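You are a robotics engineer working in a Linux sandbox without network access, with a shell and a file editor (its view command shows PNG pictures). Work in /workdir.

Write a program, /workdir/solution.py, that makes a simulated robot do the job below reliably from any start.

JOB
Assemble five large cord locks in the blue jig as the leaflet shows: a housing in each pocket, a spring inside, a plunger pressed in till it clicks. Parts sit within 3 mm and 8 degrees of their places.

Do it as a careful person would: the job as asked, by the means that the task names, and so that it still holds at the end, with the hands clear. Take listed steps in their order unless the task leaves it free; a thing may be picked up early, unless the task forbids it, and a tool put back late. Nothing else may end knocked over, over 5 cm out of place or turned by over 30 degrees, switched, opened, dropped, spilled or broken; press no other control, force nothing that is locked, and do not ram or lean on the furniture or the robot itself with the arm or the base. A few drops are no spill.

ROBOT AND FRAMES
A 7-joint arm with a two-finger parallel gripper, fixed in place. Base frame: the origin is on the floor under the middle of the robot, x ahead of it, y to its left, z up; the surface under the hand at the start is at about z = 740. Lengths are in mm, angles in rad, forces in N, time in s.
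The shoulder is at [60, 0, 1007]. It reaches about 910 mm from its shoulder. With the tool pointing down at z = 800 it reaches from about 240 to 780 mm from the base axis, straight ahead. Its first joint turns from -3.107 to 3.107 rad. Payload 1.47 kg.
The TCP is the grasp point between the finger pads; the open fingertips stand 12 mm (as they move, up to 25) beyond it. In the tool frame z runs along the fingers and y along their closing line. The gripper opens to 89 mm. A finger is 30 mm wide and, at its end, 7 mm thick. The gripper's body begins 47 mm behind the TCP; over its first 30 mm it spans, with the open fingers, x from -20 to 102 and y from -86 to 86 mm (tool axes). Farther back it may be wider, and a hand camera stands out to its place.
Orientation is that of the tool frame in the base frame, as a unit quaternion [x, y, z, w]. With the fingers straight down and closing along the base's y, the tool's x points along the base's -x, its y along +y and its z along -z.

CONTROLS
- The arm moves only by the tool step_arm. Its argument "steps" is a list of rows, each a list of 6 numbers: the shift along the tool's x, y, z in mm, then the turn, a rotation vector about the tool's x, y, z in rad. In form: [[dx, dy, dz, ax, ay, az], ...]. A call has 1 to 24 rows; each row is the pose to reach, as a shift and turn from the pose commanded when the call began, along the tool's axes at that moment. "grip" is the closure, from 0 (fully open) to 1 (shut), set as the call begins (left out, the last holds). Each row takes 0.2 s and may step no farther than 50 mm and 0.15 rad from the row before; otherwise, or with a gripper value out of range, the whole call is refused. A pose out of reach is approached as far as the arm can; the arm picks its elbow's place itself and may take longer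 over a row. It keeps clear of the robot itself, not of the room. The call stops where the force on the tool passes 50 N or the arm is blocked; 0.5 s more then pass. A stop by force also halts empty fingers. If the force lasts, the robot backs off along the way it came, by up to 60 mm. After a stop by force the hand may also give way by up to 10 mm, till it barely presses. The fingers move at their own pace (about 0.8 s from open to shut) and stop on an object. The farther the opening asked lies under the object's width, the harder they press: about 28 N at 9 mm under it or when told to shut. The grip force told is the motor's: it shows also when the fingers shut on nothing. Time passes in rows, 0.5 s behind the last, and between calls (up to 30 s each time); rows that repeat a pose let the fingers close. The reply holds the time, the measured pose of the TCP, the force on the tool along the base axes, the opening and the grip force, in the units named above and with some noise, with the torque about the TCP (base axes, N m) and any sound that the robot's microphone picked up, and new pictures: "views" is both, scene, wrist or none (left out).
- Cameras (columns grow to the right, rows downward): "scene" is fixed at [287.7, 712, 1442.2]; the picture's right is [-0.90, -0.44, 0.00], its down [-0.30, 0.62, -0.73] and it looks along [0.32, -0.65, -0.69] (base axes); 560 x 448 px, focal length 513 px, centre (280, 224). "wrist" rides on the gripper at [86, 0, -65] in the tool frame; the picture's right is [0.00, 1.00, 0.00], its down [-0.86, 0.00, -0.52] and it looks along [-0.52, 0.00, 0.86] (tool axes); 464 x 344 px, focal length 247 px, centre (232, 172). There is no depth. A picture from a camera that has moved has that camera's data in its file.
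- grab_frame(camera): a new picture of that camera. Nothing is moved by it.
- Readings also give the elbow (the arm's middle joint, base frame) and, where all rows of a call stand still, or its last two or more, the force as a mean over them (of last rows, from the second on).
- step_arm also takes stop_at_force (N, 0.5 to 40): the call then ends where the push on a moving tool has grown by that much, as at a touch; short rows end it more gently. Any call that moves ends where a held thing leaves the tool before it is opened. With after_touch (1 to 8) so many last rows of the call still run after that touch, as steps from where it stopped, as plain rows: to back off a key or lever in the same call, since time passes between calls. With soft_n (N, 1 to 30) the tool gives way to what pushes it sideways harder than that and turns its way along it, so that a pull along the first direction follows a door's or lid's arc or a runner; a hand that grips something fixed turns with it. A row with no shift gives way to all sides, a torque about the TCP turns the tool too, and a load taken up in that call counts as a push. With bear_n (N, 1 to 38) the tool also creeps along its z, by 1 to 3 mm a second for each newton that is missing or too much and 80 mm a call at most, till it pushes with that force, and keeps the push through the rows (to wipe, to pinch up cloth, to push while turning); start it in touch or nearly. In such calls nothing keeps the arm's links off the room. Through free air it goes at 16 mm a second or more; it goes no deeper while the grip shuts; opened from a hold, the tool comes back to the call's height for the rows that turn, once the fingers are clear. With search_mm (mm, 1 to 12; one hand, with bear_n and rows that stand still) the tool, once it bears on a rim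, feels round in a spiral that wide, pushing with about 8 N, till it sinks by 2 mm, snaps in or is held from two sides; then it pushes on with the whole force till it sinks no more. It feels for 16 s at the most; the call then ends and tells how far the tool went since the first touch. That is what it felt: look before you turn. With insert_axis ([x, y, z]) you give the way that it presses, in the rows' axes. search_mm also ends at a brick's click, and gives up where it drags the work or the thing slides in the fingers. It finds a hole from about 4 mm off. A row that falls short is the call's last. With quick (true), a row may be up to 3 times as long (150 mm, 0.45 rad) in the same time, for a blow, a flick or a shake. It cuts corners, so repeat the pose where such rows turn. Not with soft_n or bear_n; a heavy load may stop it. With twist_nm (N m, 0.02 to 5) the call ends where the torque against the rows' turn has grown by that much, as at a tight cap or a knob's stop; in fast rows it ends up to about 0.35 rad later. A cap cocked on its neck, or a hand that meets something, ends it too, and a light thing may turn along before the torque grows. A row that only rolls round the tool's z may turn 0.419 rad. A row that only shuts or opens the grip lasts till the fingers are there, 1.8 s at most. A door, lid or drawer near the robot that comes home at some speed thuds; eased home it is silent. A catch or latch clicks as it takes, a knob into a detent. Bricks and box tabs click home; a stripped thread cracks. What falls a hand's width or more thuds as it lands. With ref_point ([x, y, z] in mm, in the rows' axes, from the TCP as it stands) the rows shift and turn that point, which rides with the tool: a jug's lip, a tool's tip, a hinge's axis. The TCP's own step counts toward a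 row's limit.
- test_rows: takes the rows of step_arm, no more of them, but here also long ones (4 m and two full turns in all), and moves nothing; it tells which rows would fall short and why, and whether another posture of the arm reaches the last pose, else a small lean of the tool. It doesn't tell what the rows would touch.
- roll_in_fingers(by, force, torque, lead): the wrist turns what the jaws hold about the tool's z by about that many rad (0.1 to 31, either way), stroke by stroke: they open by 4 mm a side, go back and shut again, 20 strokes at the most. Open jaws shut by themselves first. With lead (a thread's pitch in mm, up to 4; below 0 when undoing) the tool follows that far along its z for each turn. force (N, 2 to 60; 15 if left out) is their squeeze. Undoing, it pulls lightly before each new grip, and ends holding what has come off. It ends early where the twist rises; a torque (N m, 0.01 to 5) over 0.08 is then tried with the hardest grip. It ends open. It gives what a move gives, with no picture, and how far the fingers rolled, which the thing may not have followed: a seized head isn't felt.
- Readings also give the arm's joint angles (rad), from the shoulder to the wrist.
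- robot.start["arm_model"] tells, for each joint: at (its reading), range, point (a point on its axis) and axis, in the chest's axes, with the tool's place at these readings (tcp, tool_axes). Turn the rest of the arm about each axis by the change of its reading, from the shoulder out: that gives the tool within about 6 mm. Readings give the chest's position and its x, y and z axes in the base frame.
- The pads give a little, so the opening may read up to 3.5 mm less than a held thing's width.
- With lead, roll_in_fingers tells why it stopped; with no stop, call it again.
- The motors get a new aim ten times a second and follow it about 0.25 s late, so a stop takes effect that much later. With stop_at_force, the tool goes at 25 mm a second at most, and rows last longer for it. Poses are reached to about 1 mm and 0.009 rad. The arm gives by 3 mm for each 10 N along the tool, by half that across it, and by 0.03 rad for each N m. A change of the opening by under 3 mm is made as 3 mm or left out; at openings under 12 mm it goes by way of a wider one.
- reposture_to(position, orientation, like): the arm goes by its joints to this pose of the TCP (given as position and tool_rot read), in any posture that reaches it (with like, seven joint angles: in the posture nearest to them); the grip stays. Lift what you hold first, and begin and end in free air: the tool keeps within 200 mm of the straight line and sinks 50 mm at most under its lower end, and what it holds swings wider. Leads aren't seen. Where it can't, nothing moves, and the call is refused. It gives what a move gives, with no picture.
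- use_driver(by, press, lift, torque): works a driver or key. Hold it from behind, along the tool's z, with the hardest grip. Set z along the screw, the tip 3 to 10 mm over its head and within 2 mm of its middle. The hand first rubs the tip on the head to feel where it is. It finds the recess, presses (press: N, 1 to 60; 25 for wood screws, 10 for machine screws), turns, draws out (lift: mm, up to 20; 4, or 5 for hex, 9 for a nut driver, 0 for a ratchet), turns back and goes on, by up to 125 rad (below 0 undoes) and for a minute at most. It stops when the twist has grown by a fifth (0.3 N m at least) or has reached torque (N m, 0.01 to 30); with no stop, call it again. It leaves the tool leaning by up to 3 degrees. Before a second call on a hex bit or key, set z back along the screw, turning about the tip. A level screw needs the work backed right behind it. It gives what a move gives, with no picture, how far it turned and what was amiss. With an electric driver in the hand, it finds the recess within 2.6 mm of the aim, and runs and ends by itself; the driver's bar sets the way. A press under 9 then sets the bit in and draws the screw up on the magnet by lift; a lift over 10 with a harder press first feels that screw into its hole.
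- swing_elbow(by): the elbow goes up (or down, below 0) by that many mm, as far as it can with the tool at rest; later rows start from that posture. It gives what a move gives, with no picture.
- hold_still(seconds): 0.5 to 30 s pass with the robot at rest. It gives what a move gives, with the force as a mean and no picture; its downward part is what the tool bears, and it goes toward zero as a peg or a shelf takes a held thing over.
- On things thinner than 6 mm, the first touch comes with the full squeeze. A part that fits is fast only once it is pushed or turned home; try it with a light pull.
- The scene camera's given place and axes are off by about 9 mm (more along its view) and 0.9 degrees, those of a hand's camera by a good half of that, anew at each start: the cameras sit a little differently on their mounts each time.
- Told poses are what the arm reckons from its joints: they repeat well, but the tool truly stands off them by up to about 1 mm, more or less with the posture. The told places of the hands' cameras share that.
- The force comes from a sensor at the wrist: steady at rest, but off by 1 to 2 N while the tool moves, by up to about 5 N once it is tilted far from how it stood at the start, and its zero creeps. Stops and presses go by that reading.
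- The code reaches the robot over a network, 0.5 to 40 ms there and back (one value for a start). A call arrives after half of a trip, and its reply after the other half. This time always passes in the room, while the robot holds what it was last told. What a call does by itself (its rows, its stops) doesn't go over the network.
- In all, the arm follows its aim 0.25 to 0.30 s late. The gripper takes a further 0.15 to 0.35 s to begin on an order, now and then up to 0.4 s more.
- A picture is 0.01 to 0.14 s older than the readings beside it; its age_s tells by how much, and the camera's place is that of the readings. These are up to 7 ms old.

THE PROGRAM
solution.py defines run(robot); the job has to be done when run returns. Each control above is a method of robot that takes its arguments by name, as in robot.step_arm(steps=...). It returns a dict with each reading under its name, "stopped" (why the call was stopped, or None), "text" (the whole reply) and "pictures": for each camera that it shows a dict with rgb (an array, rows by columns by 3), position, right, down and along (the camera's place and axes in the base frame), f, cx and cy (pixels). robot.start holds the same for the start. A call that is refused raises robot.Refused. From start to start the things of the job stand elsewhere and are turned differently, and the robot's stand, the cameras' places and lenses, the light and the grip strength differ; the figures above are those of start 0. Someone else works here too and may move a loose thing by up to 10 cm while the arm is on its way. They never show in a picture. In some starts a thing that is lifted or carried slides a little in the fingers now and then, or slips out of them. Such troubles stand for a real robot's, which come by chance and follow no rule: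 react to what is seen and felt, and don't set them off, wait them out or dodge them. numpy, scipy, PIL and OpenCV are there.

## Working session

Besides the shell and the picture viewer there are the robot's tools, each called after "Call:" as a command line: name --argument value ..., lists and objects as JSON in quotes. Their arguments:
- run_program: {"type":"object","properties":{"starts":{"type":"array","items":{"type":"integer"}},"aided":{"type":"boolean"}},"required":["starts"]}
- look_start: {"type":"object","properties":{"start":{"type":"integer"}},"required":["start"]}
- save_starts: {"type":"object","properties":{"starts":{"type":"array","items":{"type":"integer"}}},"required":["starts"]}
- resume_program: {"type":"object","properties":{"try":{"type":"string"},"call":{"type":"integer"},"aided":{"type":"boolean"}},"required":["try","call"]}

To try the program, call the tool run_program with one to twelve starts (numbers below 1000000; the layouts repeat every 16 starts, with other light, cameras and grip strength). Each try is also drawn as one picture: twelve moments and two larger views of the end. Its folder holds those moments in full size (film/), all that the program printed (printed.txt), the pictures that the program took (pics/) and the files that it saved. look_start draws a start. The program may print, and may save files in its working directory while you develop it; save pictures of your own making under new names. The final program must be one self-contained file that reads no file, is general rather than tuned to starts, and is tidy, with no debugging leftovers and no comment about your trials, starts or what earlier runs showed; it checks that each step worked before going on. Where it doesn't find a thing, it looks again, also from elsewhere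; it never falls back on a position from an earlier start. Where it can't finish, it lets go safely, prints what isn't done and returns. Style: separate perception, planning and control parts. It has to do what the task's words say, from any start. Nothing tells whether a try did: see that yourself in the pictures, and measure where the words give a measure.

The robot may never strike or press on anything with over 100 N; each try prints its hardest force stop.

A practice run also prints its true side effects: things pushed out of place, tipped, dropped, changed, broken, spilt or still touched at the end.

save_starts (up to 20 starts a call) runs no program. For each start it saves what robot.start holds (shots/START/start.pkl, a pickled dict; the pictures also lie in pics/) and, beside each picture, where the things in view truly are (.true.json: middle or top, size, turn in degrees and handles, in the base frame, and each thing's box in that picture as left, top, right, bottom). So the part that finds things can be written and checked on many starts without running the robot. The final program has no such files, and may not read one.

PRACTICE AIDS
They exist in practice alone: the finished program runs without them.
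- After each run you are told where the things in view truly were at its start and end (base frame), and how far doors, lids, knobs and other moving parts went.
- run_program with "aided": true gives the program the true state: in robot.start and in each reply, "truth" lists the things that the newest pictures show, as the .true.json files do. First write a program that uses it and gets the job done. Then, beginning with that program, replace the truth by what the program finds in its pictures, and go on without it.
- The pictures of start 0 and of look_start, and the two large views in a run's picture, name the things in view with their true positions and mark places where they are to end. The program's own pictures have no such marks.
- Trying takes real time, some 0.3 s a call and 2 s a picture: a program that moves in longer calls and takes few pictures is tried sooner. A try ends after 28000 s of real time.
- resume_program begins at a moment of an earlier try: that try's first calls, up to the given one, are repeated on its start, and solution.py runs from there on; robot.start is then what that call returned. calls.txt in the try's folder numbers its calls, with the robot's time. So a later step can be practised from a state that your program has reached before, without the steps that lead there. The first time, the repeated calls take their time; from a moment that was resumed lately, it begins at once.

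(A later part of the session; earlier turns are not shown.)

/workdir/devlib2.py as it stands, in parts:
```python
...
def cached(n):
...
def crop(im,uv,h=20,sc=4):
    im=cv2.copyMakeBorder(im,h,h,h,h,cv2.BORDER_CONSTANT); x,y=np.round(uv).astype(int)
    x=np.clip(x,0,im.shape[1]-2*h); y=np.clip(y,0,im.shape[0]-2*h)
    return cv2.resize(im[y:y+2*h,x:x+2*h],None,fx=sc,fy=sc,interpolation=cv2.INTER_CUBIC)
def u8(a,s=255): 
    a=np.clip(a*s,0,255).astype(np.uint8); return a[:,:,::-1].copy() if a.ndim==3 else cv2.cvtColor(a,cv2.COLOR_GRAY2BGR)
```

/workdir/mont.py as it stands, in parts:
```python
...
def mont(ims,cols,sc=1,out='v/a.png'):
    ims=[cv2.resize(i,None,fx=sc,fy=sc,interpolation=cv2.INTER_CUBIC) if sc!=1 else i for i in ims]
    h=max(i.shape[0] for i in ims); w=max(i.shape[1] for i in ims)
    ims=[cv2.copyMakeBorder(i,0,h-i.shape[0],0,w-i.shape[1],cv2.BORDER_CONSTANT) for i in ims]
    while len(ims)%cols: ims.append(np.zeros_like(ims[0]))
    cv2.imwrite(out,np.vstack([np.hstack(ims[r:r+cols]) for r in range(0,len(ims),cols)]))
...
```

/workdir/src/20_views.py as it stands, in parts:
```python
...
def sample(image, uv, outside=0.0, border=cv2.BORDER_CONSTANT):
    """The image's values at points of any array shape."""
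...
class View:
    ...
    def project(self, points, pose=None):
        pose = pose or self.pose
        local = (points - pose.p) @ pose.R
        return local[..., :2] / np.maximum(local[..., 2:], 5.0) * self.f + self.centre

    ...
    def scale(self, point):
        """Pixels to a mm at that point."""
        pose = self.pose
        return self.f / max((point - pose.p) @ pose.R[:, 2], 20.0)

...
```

```bash
cd /workdir && cat src/22_jig.py src/24_bench.py
```

```text
# ======================================================================
# Perception: the jig, and the camera's mounting
# ======================================================================

JIG_CORNERS = box(*[(-s / 2, s / 2) for s in JIG_SIZE[:2]], (0, JIG_SIZE[2]))
SMALL_TURNS = np.array([1, 1, 1, 0.01, 0.01, 0.01])   # fits count turns in hundredths of a rad


def spot_jig(view, shoulder):
    """The jig's frame, roughly, from one picture, or None. The frame stands on
    the table, with x along the jig and y away from the robot."""
    count, labels = cv2.connectedComponents(cv2.morphologyEx(view.blue, cv2.MORPH_CLOSE, disc(5)))
    best = None
    for label in range(1, count):
        uv = np.argwhere(labels == label)[:, ::-1]
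        if len(uv) < 150 or np.any(uv == 0) or np.any(uv == np.array(view.size) - 1):
            continue
        points = view.on_plane(uv, TABLE_Z + 0.7 * JIG_SIZE[2])[:, :2]
        middle, sides, angle = cv2.minAreaRect(points.astype(np.float32))
        if 195 < max(sides) < 300 and 30 < min(sides) < 95 and np.linalg.norm(middle - shoulder[:2]) < 950:
            if best is None or len(uv) > best[0]:
                best = len(uv), middle, math.radians(angle + (90 if sides[0] < sides[1] else 0))
    if best is None:
        return None
    frame = Pose([*best[1], TABLE_Z], rot_z(best[2]))
    return frame if frame.R[:, 1] @ (frame.p - shoulder) > 0 else frame * Pose(R=rot_z(math.pi))


def jig_edges(view, jig, reach, pockets):
    """Matches for the jig's outline, and for the far rims of the pockets."""
    points, normals = outline_points(view, [jig(JIG_CORNERS)], 5)
    uv = view.project(points)
    shown = (sample(view.unmasked, uv) > 0.99) & (sample(view.value, uv + 3 * normals) > 0.55)
    matches = [EdgeMatch(view, jig.inverse()(points[shown]), uv[shown], normals[shown], -view.blueness, reach, 0.06)]
    if pockets:
        eye, points, inward = jig.inverse()(view.pose.p), [], []
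        for x in POCKET_XS:
            for axis, side in itertools.product((0, 1), (-1, 1)):
                normal, along = -side * np.eye(3)[axis], np.eye(3)[1 - axis] * POCKET_SIZE[1 - axis]
                rim = np.array([x, 0, JIG_SIZE[2] - POCKET_CHAMFER]) - normal * POCKET_SIZE[axis] / 2
                if unit(eye - rim) @ normal > 0.15:
                    points += [(rim + t * along, rim + (t + 0.01) * along) for t in np.linspace(-0.35, 0.35, 5)]
                    inward += [rim + normal] * 5
        if points:
            points = np.array(points)
            uv, ahead = view.project(jig(points[:, 0])), view.project(jig(points[:, 1]))
            normals = unit(ahead - uv)[:, ::-1] * (-1, 1)
            normals *= np.sign(((view.project(jig(np.array(inward))) - uv) * normals).sum(axis=1))[:, None]
            shown = sample(view.unmasked, uv) > 0.99
            matches.append(EdgeMatch(view, points[shown, 0], uv[shown], normals[shown], -view.value, reach, 0.05))
    return matches


def finger_edges(view, reach):
    """Matches for the outline of the fingers' ends."""
    mount, ends = view.camera.mount, finger_pieces(view.opening)
    points, normals = outline_points(view, ends[:3] + ends[4:7], 2, mount)
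    uv = view.project(points, mount)
    shown = (points[:, 2] > finger_reach(view.opening) - 25) & (sample(view.value, uv + 5 * normals) > 0.6)
    return EdgeMatch(view, points[shown], uv[shown], normals[shown], view.value, reach, 0.1)


def moved_level(pose, step):
    """The pose shifted by step[:3] and turned about the vertical by step[3] hundredths of a rad."""
    return pose.nudged(np.r_[step[:3], 0, 0, step[3] / 100])


def fit_blue(views, jig, camera):
    """A first fit of jig and camera to the extent of the blue blob in each view."""
    ways = np.array([[math.cos(a), math.sin(a)] for a in np.arange(16) * math.pi / 8])
    extents = []
    for view in views:
        count, labels = cv2.connectedComponents(cv2.morphologyEx(view.blue, cv2.MORPH_CLOSE, disc(7)))
        guess = np.zeros(labels.shape, np.uint8)
        paint_hull(guess, view.project(jig(JIG_CORNERS)), 1)
        overlap = np.bincount(labels[guess > 0], minlength=count)[1:]
        if overlap.size and overlap.max() > 0.1 * guess.sum():
            uv = np.argwhere(labels == 1 + overlap.argmax())[:, ::-1]
            tips = uv[(uv @ ways.T).argmax(axis=0)]
            whole = np.all((tips > 4) & (tips < np.array(view.size) - 5), axis=1)
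            extents.append((view, ways[whole], (tips * ways).sum(axis=1)[whole]))

    def errors(x):
        corners, mount = moved_level(jig, x[6:])(JIG_CORNERS), camera.mount.nudged(x[:6] * SMALL_TURNS)
        return np.concatenate([(view.project(corners, view.tool * mount) @ way.T).max(axis=0) - extent
                               for view, way, extent in extents])

    x = np.zeros(10)
    for spread in (30, 8, 2):
        x = solve(errors, x, spread, [0.4, 0.4, 0.4, 3, 3, 3, 0.01, 0.01, 0.7, 0.01])
    camera.mount = camera.mount.nudged(x[:6] * SMALL_TURNS)
    return moved_level(jig, x[6:])


def calibrate(views, jig, camera):
    """Fits the camera's mounting and the jig's frame to views of the empty jig
    from several sides. Returns the frame and the share of edges that agree."""
    jig = fit_blue(views, jig, camera)
    for reach, with_fingers in ((5, False), (3, False), (6, True), (3, True), (2, True)):
        for view in views:
            view.__dict__.pop("unmasked", None)
        fixed = [match for view in views for match in jig_edges(view, jig, reach, pockets=reach < 5)]
        carried = [finger_edges(view, reach) for view in views if with_fingers]

        def errors(x):
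            frame, mount = moved_level(jig, x[6:]), camera.mount.nudged(x[:6] * SMALL_TURNS)
            return np.concatenate([match.errors(frame, match.view.tool * mount) for match in fixed]
                                  + [match.errors(Pose(), mount) for match in carried])

        x = solve(errors, np.zeros(10), reach / 4)
        agreeing = np.sum(np.abs(errors(x)) < 1) / max(1, sum(match.asked for match in fixed + carried))
        jig, camera.mount = moved_level(jig, x[6:]), camera.mount.nudged(x[:6] * SMALL_TURNS)
    return jig, agreeing


def jig_offset(view, jig):
    """How far the jig seems shifted as seen from this posture of the arm."""
    shift = np.zeros(3)
    for reach in (3, 2):
        matches = jig_edges(view, jig.shifted(shift), reach, pockets=True)
        shift = solve(lambda x: np.concatenate([m.errors(jig.shifted(x)) for m in matches]), shift, 1.0, 2.0)
    return np.clip(shift, -2, 2)
# ======================================================================
# Perception: the bench as a height map
# ======================================================================

class Relief:
    """Heights above the table in 1 mm cells, in the jig's frame."""

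    CORNER = np.array([-480.0, -340.0])
    SHAPE = (680, 960)

    def __init__(self, frame, heights=None):
        self.frame, self.into = frame, frame.inverse()
        self.heights = np.zeros(self.SHAPE, np.float32) if heights is None else heights.copy()
        self.grown = {}

    def add(self, local_points, height):
        """Raise the cells under these points' hull to that height."""
        cover = np.zeros(self.SHAPE, np.float32)
        paint_hull(cover, local_points[:, :2] - self.CORNER, float(height))
        np.maximum(self.heights, cover, out=self.heights)
        self.grown = {}

    def with_parts(self, parts):
        relief = Relief(self.frame, self.heights)
        for part in parts:
            points = self.into(part.vertices)
            top = points[:, 2].max()
            relief.add(points[points[:, 2] > top - 3], top)
            relief.add(points, max(top - 3, 0) if part.kind is HOUSING else top)
        return relief

    def under(self, points, margin=0):
        """The height of the ground under base-frame points, the highest within `margin`."""
        if margin not in self.grown:
            self.grown[margin] = cv2.dilate(self.heights, disc(2 * margin + 1))
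        cells = np.round(self.into(points)[..., :2] - self.CORNER).astype(int)
        return self.frame.p[2] + self.grown[margin][np.clip(cells[..., 1], 0, self.SHAPE[0] - 1),
                                                    np.clip(cells[..., 0], 0, self.SHAPE[1] - 1)]

    def headroom(self, points, margin=0):
        return float((points[:, 2] - self.under(points, margin)).min())

    def homography(self, view, height):
        return view.homography(self.frame([*self.CORNER, height]), *self.frame.R.T[:2])

    def flatten(self, view, image, height):
        """What the image shows of the level plane at that height, cell by cell."""
        return cv2.warpPerspective(image, self.homography(view, height), self.SHAPE[::-1],
                                   flags=cv2.INTER_LINEAR | cv2.WARP_INVERSE_MAP)

    def mosaic(self, views, images, weights, height):
        """The images' weighted mean on that plane, and the sum of the weights."""
        total = sum(self.flatten(v, image * weight, height) for v, image, weight in zip(views, images, weights))
        count = sum(self.flatten(v, weight, height) for v, weight in zip(views, weights))
        return total / np.maximum(count, 1e-3), count

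    def seen_from(self, view):
        """For each pixel, the height at which its ray meets the ground."""
        image = np.zeros(view.rgb.shape[:2], np.float32)
        for height in np.arange(0.0, self.heights.max() + 1, 2):
            solid = (self.heights >= max(height, 1)).astype(np.uint8)
            image[cv2.warpPerspective(solid, self.homography(view, height), view.size, flags=cv2.INTER_NEAREST) > 0] \
                = max(height, 1)
        return image


def rectangle(x, y, length, width, angle=0.0):
    return Pose([x, y, 0], rot_z(angle))(box((-length / 2, length / 2), (-width / 2, width / 2), (0,)))


def jig_relief(jig):
    relief = Relief(jig)
    relief.add(JIG_CORNERS, JIG_SIZE[2])
    for x in POCKET_XS:
        for grow, height in ((1.0, JIG_SIZE[2] - 1), (-1.0, POCKET_FLOOR)):
            corners = rectangle(x, 0, POCKET_SIZE[0] + grow, POCKET_SIZE[1] + grow)
            paint_hull(relief.heights, corners[:, :2] - relief.CORNER, height)
    for side in (-1, 1):             # the tabs that it is screwed down by
        relief.add(rectangle(side * (JIG_SIZE[0] / 2 + 8), 0, 16, 20), 2)
        relief.add(rectangle(side * (JIG_SIZE[0] / 2 + 8), 0, 7, 7), 4)
    return relief


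BAR_CORNERS = box(*[(-s / 2, s / 2) for s in BAR_SIZE[:2]], (0, BAR_SIZE[2]))


def add_bars(ground, views):
    """Finds the wooden bars by their colour and raises the ground under them."""
    wood, count = ground.mosaic(views, [ramp(v.redness, 0.06, 0.14) for v in views],
                                [v.unmasked for v in views], BAR_SIZE[2])
    solid = cv2.morphologyEx(((wood > 0.6) & (count > 0.5)).astype(np.uint8), cv2.MORPH_CLOSE, disc(3))
    for angle in np.radians(np.arange(-45, 46, 3)):
        stick = np.zeros((161, 161), np.uint8)
        paint_hull(stick, rectangle(80, 80, 150, 1, angle)[:, :2], 1)
        wood[cv2.morphologyEx(solid, cv2.MORPH_OPEN, stick) > 0] += 2
    count, labels = cv2.connectedComponents((wood > 2).astype(np.uint8))
    bars = []
    for label in range(1, count):
        middle, sides, angle = cv2.minAreaRect(np.argwhere(labels == label)[:, ::-1].astype(np.float32))
        if 200 < max(sides) < 260 and 18 < min(sides) < 42:
            angle = math.radians(angle + (90 if sides[0] < sides[1] else 0))
            bars.append(fit_bar(ground.frame * Pose([*(middle + ground.CORNER), 0], rot_z(angle)), views))
    for bar in bars:
        ground.add(ground.into(bar(BAR_CORNERS)), BAR_SIZE[2])
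    return bars


def fit_bar(bar, views):
    for reach in (6, 3):
        matches = []
        for view in views:
            points, normals = outline_points(view, [bar(BAR_CORNERS)], 6)
            shown = sample(view.unmasked, view.project(points)) > 0.99
            matches.append(EdgeMatch(view, bar.inverse()(points[shown]), view.project(points[shown]), normals[shown],
                                     -view.redness, reach, 0.04))
        step = solve(lambda x: np.concatenate([m.errors(moved_level(bar, x)) for m in matches]),
                     np.zeros(4), reach / 3, [0.1, 0.1, 100, 0.1])
        bar = moved_level(bar, step)
    return bar


def leaflet_foot(frame, views):
    """The line (y at x = 0, slope) where the leaflet meets the table: the
    strongest long step from shade to paper behind the work."""
    relief = Relief(frame)
    value, count = relief.mosaic(views, [v.colour[..., 2] for v in views], [v.unmasked for v in views], 0)
    seen = cv2.erode((count > 0.9).astype(np.float32), disc(7))
    rise = np.clip(cv2.Sobel(value, -1, 0, 1) * seen, 0, 0.5)
    offsets, slopes, xs = np.arange(170.0, 260), np.arange(-0.15, 0.151, 0.005), np.arange(-170.0, 171, 4)
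    ys = offsets[:, None, None] + slopes[:, None] * xs
    strength = np.percentile(sample(rise, np.stack(np.broadcast_arrays(xs, ys), axis=-1) - relief.CORNER), 30, axis=2)
    i, j = np.unravel_index(strength.argmax(), strength.shape)
    return (offsets[i], slopes[j]) if strength.max() > 0.1 else (185.0, 0.0)


def leaflet_wall(foot=185.0, slope=0.0):
    """The leaflets lean back behind the work; the hand keeps out of there."""
    y, x = np.indices(Relief.SHAPE, np.float32)
    behind = y + Relief.CORNER[1] - foot - slope * np.clip(x + Relief.CORNER[0], -230, 230)
    return np.clip(behind / 0.36, 0, 280).astype(np.float32)


def blind_relief(frame):
    """What to keep above while the bench hasn't been looked over yet."""
    relief = Relief(frame)
    relief.heights[:] = TALL_THINGS
    relief.heights[:, np.abs(np.arange(Relief.SHAPE[1]) + Relief.CORNER[0]) < 330] = LOW_THINGS
    np.maximum(relief.heights, leaflet_wall(), out=relief.heights)
    return relief


def other_things(ground, views, parts):
    """The relief of everything but the parts. What else shows on the bench
    counts as knee-high to the hand, and what wasn't seen as tall."""
    images = []
    for view in views:
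        known = cv2.dilate((ground.seen_from(view) > 0).astype(np.uint8) | cover(view, parts), disc(7))
        images.append(view.stuff * (1 - known))
    solid = np.zeros(Relief.SHAPE, np.uint8)
    for height in (12, 25):
        share, count = ground.mosaic(views, images, [view.unmasked for view in views], height)
        solid |= share > 0.7
    solid = cv2.morphologyEx(cv2.morphologyEx(solid, cv2.MORPH_CLOSE, disc(21)), cv2.MORPH_OPEN, disc(11))
    far = (count < 0.5) | (np.abs(np.arange(Relief.SHAPE[1]) + Relief.CORNER[0]) > 385)
    layers = [ground.heights, cv2.dilate(solid, disc(7)) * np.float32(LOW_THINGS), far * np.float32(TALL_THINGS),
              leaflet_wall(*leaflet_foot(ground.frame, views))]
    return Relief(ground.frame, np.maximum.reduce(layers))


def cover(view, parts):
    """1 where the parts lie in the picture."""
    mask = np.zeros(view.rgb.shape[:2], np.uint8)
    for part in parts:
        uv = view.project(part.vertices)
        if np.abs(uv - view.centre).max() < 2000:
            paint_hull(mask, uv, 1)
    return mask
```

```bash
cd /workdir && cat src/26_parts.py src/30_kinematics.py src/40_arm.py src/45_pilot.py
```

```text
# ======================================================================
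# Perception: the parts
# ======================================================================

SIDEWAYS = np.array([[math.cos(a), math.sin(a)] for a in np.radians(np.arange(-87, 88, 6))])


class Clues:
    """What one view says about parts, with the ground and the known parts allowed for."""

    def __init__(self, view, ground, known=()):
        self.view, self.table = view, ground.frame.p[2]
        self.ground = ground.seen_from(view)
        self.open = view.unmasked * (1 - cv2.dilate(cover(view, known), disc(3)))
        tabs = cv2.dilate(((self.ground > 0) & (self.ground < POCKET_FLOOR)).astype(np.uint8), disc(5))
        self.maps = {}
        for shiny, like, trust in ((False, view.dark, self.open), (True, view.wire, self.open * (1 - tabs))):
            doubt = np.where(self.ground > 5, np.float32(0.45), np.float32(1))    # raised ground may hide a part
            votes = cv2.copyMakeBorder(((like - (1 - like) * doubt) * trust)[1:-1, 1:], 1, 1, 1, 0, cv2.BORDER_CONSTANT)
            self.maps[shiny] = like, trust, np.cumsum(votes, axis=1)

    def likeness(self, kind):
        return self.maps[kind is SPRING][0]

    def trust(self, kind):
        return self.maps[kind is SPRING][1]

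    def running_votes(self, kind):
        """Sums along each row of +1 where the picture looks like this kind and -1 where it doesn't."""
        return self.maps[kind is SPRING][2]

    def sight(self, points):
        """The share of these points that nothing known hides."""
        return self.shown(points).mean()

    def shown(self, points):
        uv = self.view.project(points)
        return (sample(self.open, uv) > 0.99) & (sample(self.ground, uv) < points[:, 2] - self.table + 2.5)

    def gains(self, kind, turns, places):
        """The votes, in square mm, under the part's silhouette: a row for each
        orientation, a column for each place."""
        middle, uv = places.mean(axis=0), self.view.project(places).astype(np.float32)
        total = 0
        for piece in kind.bulk:
            outlines = self.view.project(piece @ turns.transpose(0, 2, 1) + middle) - self.view.project(middle)
            top, bottom = outlines[..., 1].min(axis=1), outlines[..., 1].max(axis=1)
            count = 6 + int((bottom - top).max() / 4)
            ys = top[:, None] + (bottom - top)[:, None] * (np.arange(count) + 0.5) / count
            for side in (-1, 1):
                extents = (outlines @ (SIDEWAYS * (side, 1)).T).max(axis=1)
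                xs = side * ((extents[:, None] - ys[..., None] * SIDEWAYS[:, 1]) / SIDEWAYS[:, 0]).min(axis=2)
                ends = np.stack([xs - 0.5, ys], axis=-1).astype(np.float32)[:, :, None] + uv
                sums = sample(self.running_votes(kind), ends, border=cv2.BORDER_REPLICATE).sum(axis=1)
                total = total + side * sums * ((bottom - top) / count)[:, None]
        return total / self.view.scale(middle) ** 2

    def edges(self, part, reach):
        """Matches for the part's outline."""
        points, normals = outline_points(self.view, [part.pose(piece) for piece in part.kind.pieces], 2)
        shown = self.shown(points) & (sample(self.open, self.view.project(points) + 2 * normals) > 0.99)
        image, least = (-self.view.gleam, 0.04) if part.kind is SPRING else (self.view.lightness, 0.07)
        return EdgeMatch(self.view, part.pose.inverse()(points[shown]), self.view.project(points[shown]),
                         normals[shown], image, reach, least)


class Finder:
    """Finds parts in a set of views and fits their models to them."""

    def __init__(self, views, ground, known=()):
        self.ground = ground
        self.clues = [Clues(view, ground, known) for view in views]

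    def best_clues(self, place, count=5):
        """The views that show this place most closely and most wholly."""
        probes = place + box((-10, 0, 10), (-10, 0, 10), (0, 12))
        sights = [(clues.sight(probes), clues) for clues in self.clues]
        sights.sort(key=lambda pair: -pair[0] ** 2 * pair[1].view.scale(place))
        return [clues for sight, clues in sights[:count] if sight > 0.3]

    def spots(self, kind, region):
        """Places in the region (a mask of cells) where the views agree on something of this kind's look."""
        ground, merit = self.ground, np.zeros(Relief.SHAPE, np.float32)
        for height in (5, 12, 19, 27):
            weights = [clues.trust(kind) * (clues.ground < height) for clues in self.clues]
            share, count = ground.mosaic([c.view for c in self.clues], [c.likeness(kind) for c in self.clues],
                                         weights, height)
            share *= (ground.heights < height) & (ground.heights > height - 22)
            merit = np.maximum(merit, cv2.GaussianBlur(share * np.minimum(count / 1.5, 1), (0, 0), 2.5))
        merit *= region
        spots = []
        while merit.max() > (0.3 if kind is SPRING else 0.5) and len(spots) < 45:
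            y, x = np.unravel_index(merit.argmax(), merit.shape)
            spots.append(ground.frame([*(ground.CORNER + (x, y)), ground.heights[y, x] + 5]))
            cv2.circle(merit, (int(x), int(y)), 13 if kind is SPRING else 17, 0, -1)
        return spots

    def guesses(self, kinds, place, clues, radius=12):
        """For each kind and way to rest, the pose near the place that covers the most votes."""
        ground, found = self.ground, []
        pitch = 1.0 if kinds[0] is SPRING else 1.5
        grid = place + box(*[np.arange(-radius, radius + 0.1, pitch)] * 2, (0,))
        lowest, highest = ground.under(grid), ground.under(grid, 2)
        for level in np.unique(lowest):
            spots = grid[(lowest == level) & (highest < level + 4.5)]
            if len(spots) * pitch ** 2 < 40:
                continue
            for kind in kinds:
                for rest in kind.rests.values():
                    spots[:, 2] = level + kind.lift(rest)
                    turns = np.array([rot_z(yaw) @ rest for yaw in kind.yaws(rest)])
                    gains = sum(c.gains(kind, turns, spots) for c in clues) / len(clues)
                    i, j = np.unravel_index(gains.argmax(), gains.shape)
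                    found.append(Part(kind, Pose(spots[j], turns[i]), gains[i, j]))
        return sorted(found, key=lambda part: -part.score)

    def refine(self, part, clues, give=(3, 3, 0.5, 0.04, 0.04, 0.5)):
        """The part moved onto the edges; `give` says how far each coordinate may be off."""
        start, step = part.pose, np.zeros(6)
        for reach in (3.5, 2.5, 2):
            now = Part(part.kind, start.nudged(step * SMALL_TURNS))
            matches = [c.edges(now, reach) for c in clues]
            step = solve(lambda x: np.concatenate([m.errors(start.nudged(x * SMALL_TURNS)) for m in matches]),
                         step, reach / 3, 2.5 * SMALL_TURNS / give)
        part = Part(part.kind, start.nudged(step * SMALL_TURNS))
        part.score = self.rate(part, clues)
        return part

    @staticmethod
    def rate(part, clues):
        """Near 1 if the silhouette is filled, stands free and has edges where it should."""
        sums = np.zeros((3, 2))
        for c in clues:
            match = c.edges(part, 2)
            sums[0] += (np.abs(match.errors(part.pose)) < 1.2).sum(), match.asked
            points, normals = outline_points(c.view, [part.pose(piece) for piece in part.kind.pieces], 2)
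            shown, uv = c.shown(points), c.view.project(points)
            inner = part.pose.p + (points - part.pose.p) * np.resize([0.3, 0.55, 0.8], (len(points), 1))
            for row, probes, use in ((1, c.view.project(inner), shown), (2, uv + 4 * normals, True)):
                trust = sample(c.trust(part.kind), probes) * use
                sums[row] += sample(c.likeness(part.kind), probes) @ trust, trust.sum()
        edged, filled, spilt = sums[:, 0] / (sums[:, 1] + 5)
        part.detail = edged, filled, spilt
        return float(edged * (filled - spilt))

    def identify(self, kinds, place, radius=12):
        """The part of one of these kinds that best explains the views near the place, or None."""
        clues = self.best_clues(place)
        guesses = self.guesses(kinds, place, clues[:4], radius) if clues else []
        fits = [self.refine(guess, clues) for guess in guesses[:4] if guess.score > max(15, 0.7 * guesses[0].score)]
        return max(fits, key=lambda part: part.score, default=None)

    def search(self, kinds, region):
        """All likely parts of these kinds in the region, the likeliest first."""
        found = []
        for alike in ([k for k in kinds if k is not SPRING], [k for k in kinds if k is SPRING]):
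            for place in self.spots(alike[0], region) if alike else []:
                if not any(np.linalg.norm((part.pose.p - place)[:2]) < 9 and part.score > 0.6 for part in found):
                    found += filter(None, [self.identify(alike, place)])
        kept = []
        for part in sorted(found, key=lambda part: -part.score):
            if all(np.linalg.norm((part.pose.p - other.pose.p)[:2]) > 0.5 * (part.kind.size[1] + other.kind.size[1]) for other in kept):
                kept.append(part)
        return kept
# ======================================================================
# Planning: postures and routes
# ======================================================================

class Kinematics:
    """The arm's joints: which posture reaches a pose, and which one the
    controller, moving its joints as little as it can, gets to along a way."""

    LEVER = np.array([1, 1, 1, 250.0, 250.0, 250.0])
    SWIVEL_COST = np.array([0, 0, 1.0, 0, 0.35, 0, 0.03])

    def __init__(self, start):
        model = start["arm_model"]
        chest = Pose(start["chest position"], np.array(start["chest axes"]).T)
        self.at = np.array(model["at"])
        self.low, self.high = np.array(model["range"]).T
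        self.points = chest(model["point"])
        self.axes = unit(np.array(model["axis"]) @ chest.R.T)
        self.tool = chest * Pose(model["tcp"], np.array(model["tool_axes"]).T)
        self.shoulder, elbow, wrist = self.points[[1, 3, 4]]
        self.stretch = np.linalg.norm(elbow - self.shoulder) + np.linalg.norm(wrist - elbow) - 4
        wrist = self.tool.inverse()(wrist)
        self.wrist_aside, self.wrist_back = math.hypot(wrist[0], wrist[1]), wrist[2]

    def forward(self, joints):
        """The tool's pose, the places of the joints and the Jacobian."""
        R, p = np.eye(3), np.zeros(3)
        axes, points = np.empty((7, 3)), np.empty((7, 3))
        for i, turn in enumerate(joints - self.at):
            axes[i], points[i] = R @ self.axes[i], R @ self.points[i] + p
            R = R @ rot(self.axes[i] * turn)
            p = points[i] - R @ self.points[i]
        tool = Pose(p, R) * self.tool
        return tool, points, np.c_[np.cross(axes, tool.p - points), axes].T * self.LEVER[:, None]

    def outward(self, point):
        return heading(np.asarray(point)[:2] - self.shoulder[:2])

    def may_reach(self, pose):
        x, y, z = (self.shoulder - pose.p) @ pose.R
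        return math.hypot(math.hypot(x, y) - self.wrist_aside, z - self.wrist_back) < self.stretch

    def awkwardness(self, joints):
        return float(self.SWIVEL_COST @ joints ** 2 + 12 * (self.past_comfort(joints) ** 2).sum())

    def nimble(self, joints):
        """False near postures from which the tool can't go every way."""
        return np.linalg.svd(self.forward(joints)[2], compute_uv=False)[-1] > 45

    def past_comfort(self, joints):
        return joints - np.clip(joints, self.low + 0.45, self.high - 0.45)

    def converge(self, joints, goal, steps, ease=0.0):
        """Joints that reach the goal, or None; `ease` slides them toward comfort."""
        for k in range(steps):
            tool, points, jacobian = self.forward(joints)
            miss = tool.gap(goal) * self.LEVER
            easing = ease if k < steps - 8 else 0.0
            if np.abs(miss).max() < 0.3 and not easing:
                within = np.all(joints > self.low + 0.1) and np.all(joints < self.high - 0.1)
                return joints if within and np.linalg.norm(points[4] - self.shoulder) < self.stretch + 1 else None
            wish = -easing * (self.SWIVEL_COST * joints + 12 * self.past_comfort(joints))
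            wish = np.clip(wish, -0.3, 0.3)
            step = wish + jacobian.T @ np.linalg.solve(jacobian @ jacobian.T + 4 * np.eye(6), miss - jacobian @ wish)
            joints = joints + step * min(1.0, 0.4 / (np.abs(step).max() + 1e-9))
        return None

    def posture(self, pose):
        """An easy, elbow-up posture for the pose, or None."""
        if not self.may_reach(pose):
            return None
        turn = self.outward(pose([0, 0, self.wrist_back]))
        roll = wrap(turn - heading(np.cross(UP, pose.R[:, 1])))
        best = None
        for swivel in (0.0, 0.8, -0.8):
            last = np.clip(wrap(roll - 0.5 * swivel), -2.6, 2.6)
            joints = self.converge(np.array([turn - 0.7 * swivel, 0.5, swivel, 1.7, 0, 0.8, last]), pose, 30, 0.6)
            if joints is not None and (best is None or self.awkwardness(joints) < self.awkwardness(best)):
                best = joints
            if best is not None and self.awkwardness(best) < 0.5:
                break
        return best if best is not None and self.awkwardness(best) < 2.2 else None

    def follow(self, joints, start, goal):
        """The postures along the straight way, or None where it can't be gone."""
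        postures = []
        for pose in between(start, goal, 20.0, 0.07):
            before, joints = joints, self.converge(joints, pose, 8)
            if joints is None or np.abs(joints - before).max() > 0.35:
                return None
            postures.append(joints)
        return postures

    def link_points(self, joints):
        """Points on the underside of the forearm and the wrist."""
        points = self.forward(joints)[1]
        centres = np.array([points[3], (points[3] + points[4]) / 2, points[4], (points[4] + points[6]) / 2, points[6]])
        around = 55 * unit(box((-1, 0, 1), (-1, 0, 1), (-1, -0.1)))
        return (centres[:, None] + around).reshape(-1, 3)


class Router:
    """Finds ways for the hand that keep clear of what stands on the bench."""

    def __init__(self, kinematics):
        self.kinematics = kinematics

    def clear(self, postures, relief, load):
        for joints in postures:
            tool = self.kinematics.forward(joints)[0]
            if relief.headroom(np.vstack([tool(load), self.kinematics.link_points(joints)]), 8) < 6:
                return False
        return True

    def routes(self, joints, start, goal, relief, load, then=None):
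        """Ways up, across and down, the lowest first. Each is a list of legs
        (pose, posture); a leg without a posture is a straight line. `load` has
        the points of the hand and of what it holds, `then` is a pose to go on to."""
        arm = self.kinematics
        end = arm.posture(then or goal)
        if end is None:
            return
        if then is not None:
            end = (arm.follow(end, then, goal) or [end])[-1]
        for height in TABLE_Z + np.array([0, 60, 85, 110, 140, 180, 240, 320]):
            first, second = (pose.shifted(UP * max(0.0, height - pose.p[2])) for pose in (start, goal))
            rise = arm.follow(joints, start, first)
            if rise is None:
                continue
            across = arm.follow(rise[-1], first, second)
            sink = across and arm.follow(across[-1], second, goal)
            if sink and arm.awkwardness(sink[-1]) < arm.awkwardness(end) + 0.35 \
                    and (then is None or arm.follow(sink[-1], goal, then)) and self.clear(across[::2], relief, load):
                yield [(first, None), (second, None), (goal, None)]
            back = arm.follow(end, goal, second)
            if back and height >= TABLE_Z + 110:
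                sweep = np.linspace(rise[-1], back[-1], 4 + int(np.abs(back[-1] - rise[-1]).max() / 0.08))
                if self.clear(sweep, relief, np.vstack([load, load + (0, 0, 15)])):
                    yield [(first, None), (second, back[-1]), (goal, None)]

    def viewpoint(self, target, eye, relief, mount, yaw=None, above_centre=0.17):
        """A pose from which the hand camera, at `eye` or drawn back from there
        as far as need be, has the target in view over the open fingers."""
        arm = self.kinematics
        outward = arm.outward(target)
        load = hand_points(FULL_OPENING, 8)
        look_angle = math.atan2(-mount.R[0, 2], mount.R[2, 2])
        for back, up in ((0, 0), (0, 25), (-35, 0), (35, 0), (-35, 35), (35, 30), (-80, 20), (70, 10), (70, 50),
                         (110, 20), (-80, 80), (150, 30), (200, 50), (200, 130)):
            place = eye - back * rot_z(outward)[:, 0] + up * UP
            for facing in ([] if yaw is None else [yaw]) + [outward]:
                ray = (target - place) @ rot_z(facing)
                R = hand_axes(facing, look_angle + math.atan2(ray[0], -ray[2]) - above_centre)
                pose = Pose(place - R @ mount.p, R)
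                joints = arm.posture(pose) if relief.headroom(pose(load), 8) > 8 else None
                if joints is not None and arm.nimble(joints) and self.clear([joints], relief, load):
                    return pose
        return None
# ======================================================================
# Control: the arm
# ======================================================================

class Arm:
    """Straight moves, touches and grips; it keeps count of the commanded pose,
    from which the robot measures its rows."""

    def __init__(self, robot):
        self.robot = robot
        self.reading = robot.start
        self.aim = self.pose

    @property
    def pose(self):
        return tool_pose(self.reading)

    @property
    def joints(self):
        return np.array(self.reading["joint angles"])

    @property
    def opening(self):
        return self.reading["opening"]

    @property
    def force(self):
        return np.array(self.reading["force"])

    def rows(self, poses):
        steps = [self.aim.gap(pose) for pose in poses]
        return [[float(v) for v in np.r_[s[:3] @ self.aim.R, s[3:] @ self.aim.R]] for s in steps]

    def run_rows(self, poses, **options):
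        """Go through the poses; True if nothing stopped the tool on the way."""
        for k in range(0, len(poses), 24):
            part = poses[k:k + 24]
            start = self.aim
            self.reading = self.robot.step_arm(steps=self.rows(part), **options)
            self.aim = part[-1]
            miss = self.pose.gap(self.aim)
            if self.reading["stopped"] or np.linalg.norm(miss[:3]) > 12 or np.linalg.norm(miss[3:]) > 0.08:
                self.aim = self.pose
                way = part[-1].p - start.p
                if "row's line" in self.reading["text"] and np.linalg.norm(way) > 1:
                    way = unit(way)
                    self.aim = Pose(start.p + way * (way @ (self.pose.p - start.p)), start.R)
                return False
        return True

    def line(self, goal, mm=40.0, rad=0.13, rest=0, **options):
        return self.run_rows(between(self.aim, goal, mm, rad) + [goal] * rest, **options)

    def settle(self, tolerance=0.5):
        """Take out what the readings still show between the tool and its aim."""
        goal = self.aim
        for _ in range(4):
            miss = self.pose.gap(goal)
            if np.linalg.norm(miss[:2]) < tolerance and abs(miss[2]) < 1.5 * tolerance \
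                    and np.linalg.norm(miss[3:]) < 0.008:
                break
            self.run_rows([goal.nudged(0.7 * miss)] * 2)
            self.aim = goal

    def feel(self, shift, force, mm=1.0):
        """Move by `shift` till the push has grown by `force`; True at a touch."""
        return not self.line(self.aim.shifted(shift), mm=mm, stop_at_force=force)

    def swing(self, goal, joints):
        """Go by the joints; True if the tool got there."""
        quaternion = Rotation.from_matrix(goal.R).as_quat()
        try:
            self.reading = self.robot.reposture_to(
                position=goal.p.tolist(), orientation=quaternion.tolist(), like=joints.tolist())
        except self.robot.Refused:
            return False
        arrived = not self.reading["stopped"] and np.linalg.norm(self.pose.p - goal.p) < 8
        self.aim = goal if arrived else self.pose
        return arrived

    def open_to(self, width):
        grip = float(np.clip(1 - width / FULL_OPENING, 0, 1))
        self.reading = self.robot.step_arm(steps=[[0] * 6], grip=grip)

    def rest(self, seconds=0.5):
        self.reading = self.robot.hold_still(seconds=seconds)


def between(start, goal, mm, rad):
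    """Evenly spaced poses on the straight way from start (left out) to goal."""
    step = start.gap(goal)
    count = max(1, math.ceil(np.linalg.norm(step[:3]) / mm), math.ceil(np.linalg.norm(step[3:]) / rad))
    return [start.nudged(step * k / count) for k in range(1, count + 1)]
# ======================================================================
# Control: going places and taking pictures
# ======================================================================

class Pilot:
    """Takes the hand to poses and viewpoints, over what is known of the bench."""

    def __init__(self, robot):
        self.robot, self.arm = robot, Arm(robot)
        self.kinematics = Kinematics(robot.start)
        self.router = Router(self.kinematics)
        self.camera = Camera(robot.start)

    def travel(self, goal, relief, cargo=None, then=None):
        """Go to the goal, in a posture that can go on to `then`; True if it got
        there. `cargo` has the points of a held thing in the tool frame."""
        arm = self.arm
        load = hand_points(arm.opening, 6)
        load = load if cargo is None else np.vstack([load, cargo])
        for _ in range(3):
            legs = next(self.router.routes(arm.joints, arm.aim, goal, relief, load, then), None)
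            if legs is None:
                return False
            if all(self.fly(pose, joints) for pose, joints in legs) and np.linalg.norm(arm.pose.p - goal.p) < 3:
                return True
        return False

    def fly(self, pose, joints):
        if joints is not None:
            return self.arm.swing(pose, joints)
        return np.abs(self.arm.aim.gap(pose) * Kinematics.LEVER).max() < 0.05 or self.arm.line(pose)

    def picture(self):
        self.arm.run_rows([self.arm.aim], views="wrist")
        return View(self.arm.reading, self.camera)

    def look(self, target, eye, relief, yaw=None):
        """A view of the target from about `eye`, or None."""
        pose = self.router.viewpoint(target, eye, relief, self.camera.mount, yaw)
        return self.picture() if pose is not None and self.travel(pose, relief) else None
```

```bash
cd /workdir && cat x_data.py devlib2.py t_find.py mont.py build.sh
```

```text
import pickle,time
def run(robot):
    P=Pilot(robot); arm=P.arm; k=P.kinematics
    log=[]; truth={}
    def keep(v,tag,**kw):
        if v is None: print('no view',tag,kw); return
        r=dict(arm.reading); r.update(tag=tag,**kw); log.append(r)
    jig=spot_jig(View(robot.start),k.shoulder)
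    blind=blind_relief(jig)
    out=k.outward(jig.p); away=heading(jig.R[:,1])
    top=jig([0,0,22])
    views=[]
    for eye,yaw in (((0,-40,220),0),((0,-150,170),0),((-60,50,170),0),((-70,-30,180),0.8),((20,-40,190),1.6),((-20,-100,190),2.3),((20,-100,190),-2.3),((-20,-40,190),-1.6),((70,-30,180),-0.8),((60,50,170),0)):
        v=P.look(top,jig(eye),blind,away-yaw); keep(v,'jig',eye=eye)
        if v is not None: views.append(v)
    t=time.time(); jig,agree=calibrate(views,jig,P.camera); print('jig',jig.p.round(2),round(agree,2),P.camera.mount.p.round(2),round(time.time()-t,1))
    blind=blind_relief(jig)
    v=P.look(jig([0,-120,0]),jig([0,-40,230]),blind)
    for w in (70,50,36,27,18,9,89):
        arm.open_to(w); keep(P.picture(),'finger')
    for row,vv in enumerate((-130,-5,120)):
        for u in (-225,-75,75,225)[::1-2*(row%2)]:
            keep(P.look(jig([u,vv-20,0]),jig([u,vv,250]),blind),'survey',eye=(u,vv))
    things=[]
    for r in [robot.start]+log:
        for t in r.get('truth') or []:
            if t['name'].startswith('large ') and not any(o['name']==t['name'] and np.linalg.norm(np.subtract(o['centre'],t['centre']))<5 for o in things): things.append(t)
    print(len(things),'things')
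    for t in sorted(things,key=lambda t:k.outward(t['centre'])):
        c=np.array(t['centre']); o=rot_z(k.outward(c))
        for side in (-1,1):
            keep(P.look(c,np.r_[c[:2],jig.p[2]+165]+o@[45,55*side,0],blind),'close',thing=t['centre'])
    pickle.dump(dict(start=robot.start,log=log,things=things),open('data.pkl','wb'))
    print('time',arm.reading['time_s'])
from lib import *
import pickle,time,glob
np.set_printoptions(suppress=True,linewidth=200,precision=2)
def old_reading(l):
    return dict(position=l['p'],tool_rot=Rotation.from_matrix(l['R']).as_quat(),opening=l['opening'],pictures={'wrist':l['pic']},truth=l.get('truth'),tag=l['tag'])
def load(n):
    f=sorted(glob.glob(f'/workdir/runs/01[0-2]_start{n}/data.pkl'))[-1]
    return pickle.load(open(f,'rb'))
def setup(n):
    D=load(n); s=D['start']; cam=Camera(s); k=Kinematics(s)
    V={t:[View(l,cam) for l in D['log'] if l['tag']==t] for t in ('jig','finger','survey','close')}
    for t in V:
        for v,l in zip(V[t],[l for l in D['log'] if l['tag']==t]): v.log=l
    jig,a=calibrate(V['jig'],spot_jig(View(s),k.shoulder),cam)
    return D,V,cam,k,jig
KINDS={'large housing':HOUSING,'large spring':SPRING,'large plunger':PLUNGER}
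def true_part(t,dz=0.6):
    k=KINDS[t['name']]; y=math.radians(t['yaw']); tilt=t.get('tilt',0)
    if tilt>60: R=rot_z(y)@ON_FACE
    else: R=rot_z(y)
    return Part(k,Pose(np.array(t['centre'])+(0,0,dz),R))
def cached(n):
    import os
    D=load(n); s=D['start']; cam=Camera(s); k=Kinematics(s)
    V={t:[] for t in ('jig','finger','survey','close')}
    for l in D['log']:
        v=View(l,cam); v.log=l; V[l['tag']].append(v)
    f=f'/workdir/v/cal{n}.pkl'
    if not os.path.exists(f):
        jig,a=calibrate(V['jig'],spot_jig(View(s),k.shoulder),cam); pickle.dump((jig.p,jig.R,cam.mount.p,cam.mount.R),open(f,'wb'))
    a=pickle.load(open(f,'rb')); cam.mount=Pose(*a[2:])
    for v in V['jig']: v.__dict__.pop('unmasked',None)
    return D,V,cam,k,Pose(*a[:2])
def others(D):
    o={}
    for l in [D['start']]+D['log']:
        for t in l.get('truth') or []:
            if not t['name'].startswith('large '): o[(t['name'],tuple(t['centre']))]=t
    return list(o.values())
def crop(im,uv,h=20,sc=4):
    im=cv2.copyMakeBorder(im,h,h,h,h,cv2.BORDER_CONSTANT); x,y=np.round(uv).astype(int)
    x=np.clip(x,0,im.shape[1]-2*h); y=np.clip(y,0,im.shape[0]-2*h)
    return cv2.resize(im[y:y+2*h,x:x+2*h],None,fx=sc,fy=sc,interpolation=cv2.INTER_CUBIC)
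def u8(a,s=255): 
    a=np.clip(a*s,0,255).astype(np.uint8); return a[:,:,::-1].copy() if a.ndim==3 else cv2.cvtColor(a,cv2.COLOR_GRAY2BGR)
from devlib2 import *
import sys
def restname(p): return max(p.kind.rests,key=lambda r:(abs(p.kind.rests[r][2]@p.pose.R[2]) if 'its' in r or p.kind is SPRING else p.kind.rests[r][2]@p.pose.R[2]))
def diff(p,t):
    q=true_part(t); ang=0
    if t.get('tilt',0)>60: ang=wrap(heading(p.pose.R[:,2])-heading(q.pose.R[:,2]),math.pi if p.kind is SPRING else 2*math.pi)
    elif p.kind is not SPRING: ang=wrap(heading(p.pose.R[:,0])-heading(q.pose.R[:,0]),math.pi)
    return p.pose.p-q.pose.p,math.degrees(ang),restname(p)==restname(q)
if __name__=='__main__':
  for n in map(int,sys.argv[1:]):
    D,V,cam,k,jig=cached(n); g=jig_relief(jig); S=V['survey']+V['jig'][:7]; inv=jig.inverse()
    t0=time.time(); bars=add_bars(g,S); F=Finder(S,g)
    region=np.zeros(Relief.SHAPE,np.float32); region[20:545,135:825]=1
    P=F.search([HOUSING,SPRING,PLUNGER],region); T=list(D['things']); good={k.name:[] for k in KINDS.values()}; false=[]
    for p in P:
        m=[t for t in T if KINDS[t['name']] is p.kind and np.linalg.norm(p.pose.p-t['centre'])<6]
        if m:
            T.remove(m[0]); d,a,same=diff(p,m[0]); good[p.kind.name].append(round(p.score,2))
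            if np.abs(d).max()>1.8 or abs(a)>8 or not same or p.score<(0.3 if p.kind is SPRING else 0.55): print('   off',p.kind.name,restname(p),m[0]['centre'],d,round(a),round(p.score,2),np.array(p.detail))
        else: false.append(f'{p.kind.name[0]}/{restname(p)[-4:]}{inv(p.pose.p).round().astype(int).tolist()} {p.score:.2f}'.replace(', ',','))
    print(n,f'{time.time()-t0:.0f}s',{k[0]:(min(v),max(v)) for k,v in good.items() if v},'MISSED' if T else '',[(t['name'],t['centre']) for t in T],'false:',*false[:4])
import sys,cv2,numpy as np
def mont(ims,cols,sc=1,out='v/a.png'):
    ims=[cv2.resize(i,None,fx=sc,fy=sc,interpolation=cv2.INTER_CUBIC) if sc!=1 else i for i in ims]
    h=max(i.shape[0] for i in ims); w=max(i.shape[1] for i in ims)
    ims=[cv2.copyMakeBorder(i,0,h-i.shape[0],0,w-i.shape[1],cv2.BORDER_CONSTANT) for i in ims]
    while len(ims)%cols: ims.append(np.zeros_like(ims[0]))
    cv2.imwrite(out,np.vstack([np.hstack(ims[r:r+cols]) for r in range(0,len(ims),cols)]))
def gam(i,g=0.6): return (255*(i/255.)**g).astype(np.uint8)
if __name__=='__main__':
    mont([cv2.imread(f) for f in sys.argv[3:]],int(sys.argv[1]),float(sys.argv[2]))
#!/bin/bash
# build.sh [extra.py] : concatenates src/*.py (+ extra) into solution.py ; lib.py is the same without extra
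cd /workdir
python3 - "$@" <<'P'
import glob,sys
parts=[open(f).read().strip('\n') for f in sorted(glob.glob('src/*.py'))]
lib='\n\n\n'.join(parts)+'\n'
open('lib.py','w').write(lib)
open('solution.py','w').write(lib+''.join('\n\n'+open(f).read() for f in sys.argv[1:]))
P
```

View /workdir/start0/pics/000_scene.png

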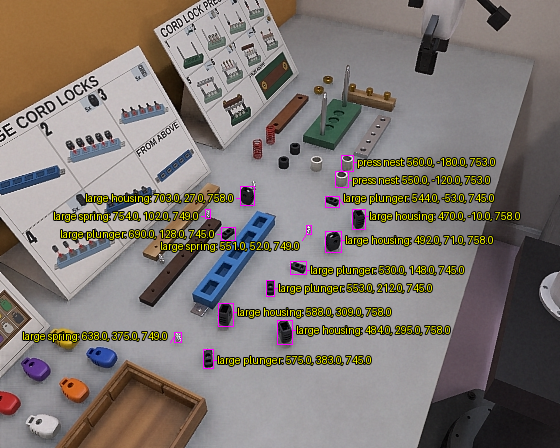

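```bash
cd /workdir && cat > t_spr.py <<'E'
from devlib2 import *
from mont import mont
import sys
ims=[]
for n in map(int,sys.argv[1:]):
    D,V,cam,k,jig=cached(n)
    T=[t for t in D['things'] if 'spring' in t['name']]
    for t in T[:2]:
        c=np.array(t['centre'])
        vs=[v for v in V['survey'] if sample(v.unmasked,v.project(c[None]))[0]>0.99]
        vs.sort(key=lambda v:-v.scale(c))
        cl=[v for v in V['close'] if np.allclose(v.log['thing'],t['centre'])]
        for v in vs[:2]+cl[:1]:
            ims.append(crop(u8(v.colour,150),v.project(c),20,3))
mont(ims,12)
E
python3 t_spr.py 0 1 2 3 4 5 6 7 8 9 10 11 12 13 14 15
```

```text
(no output)
```

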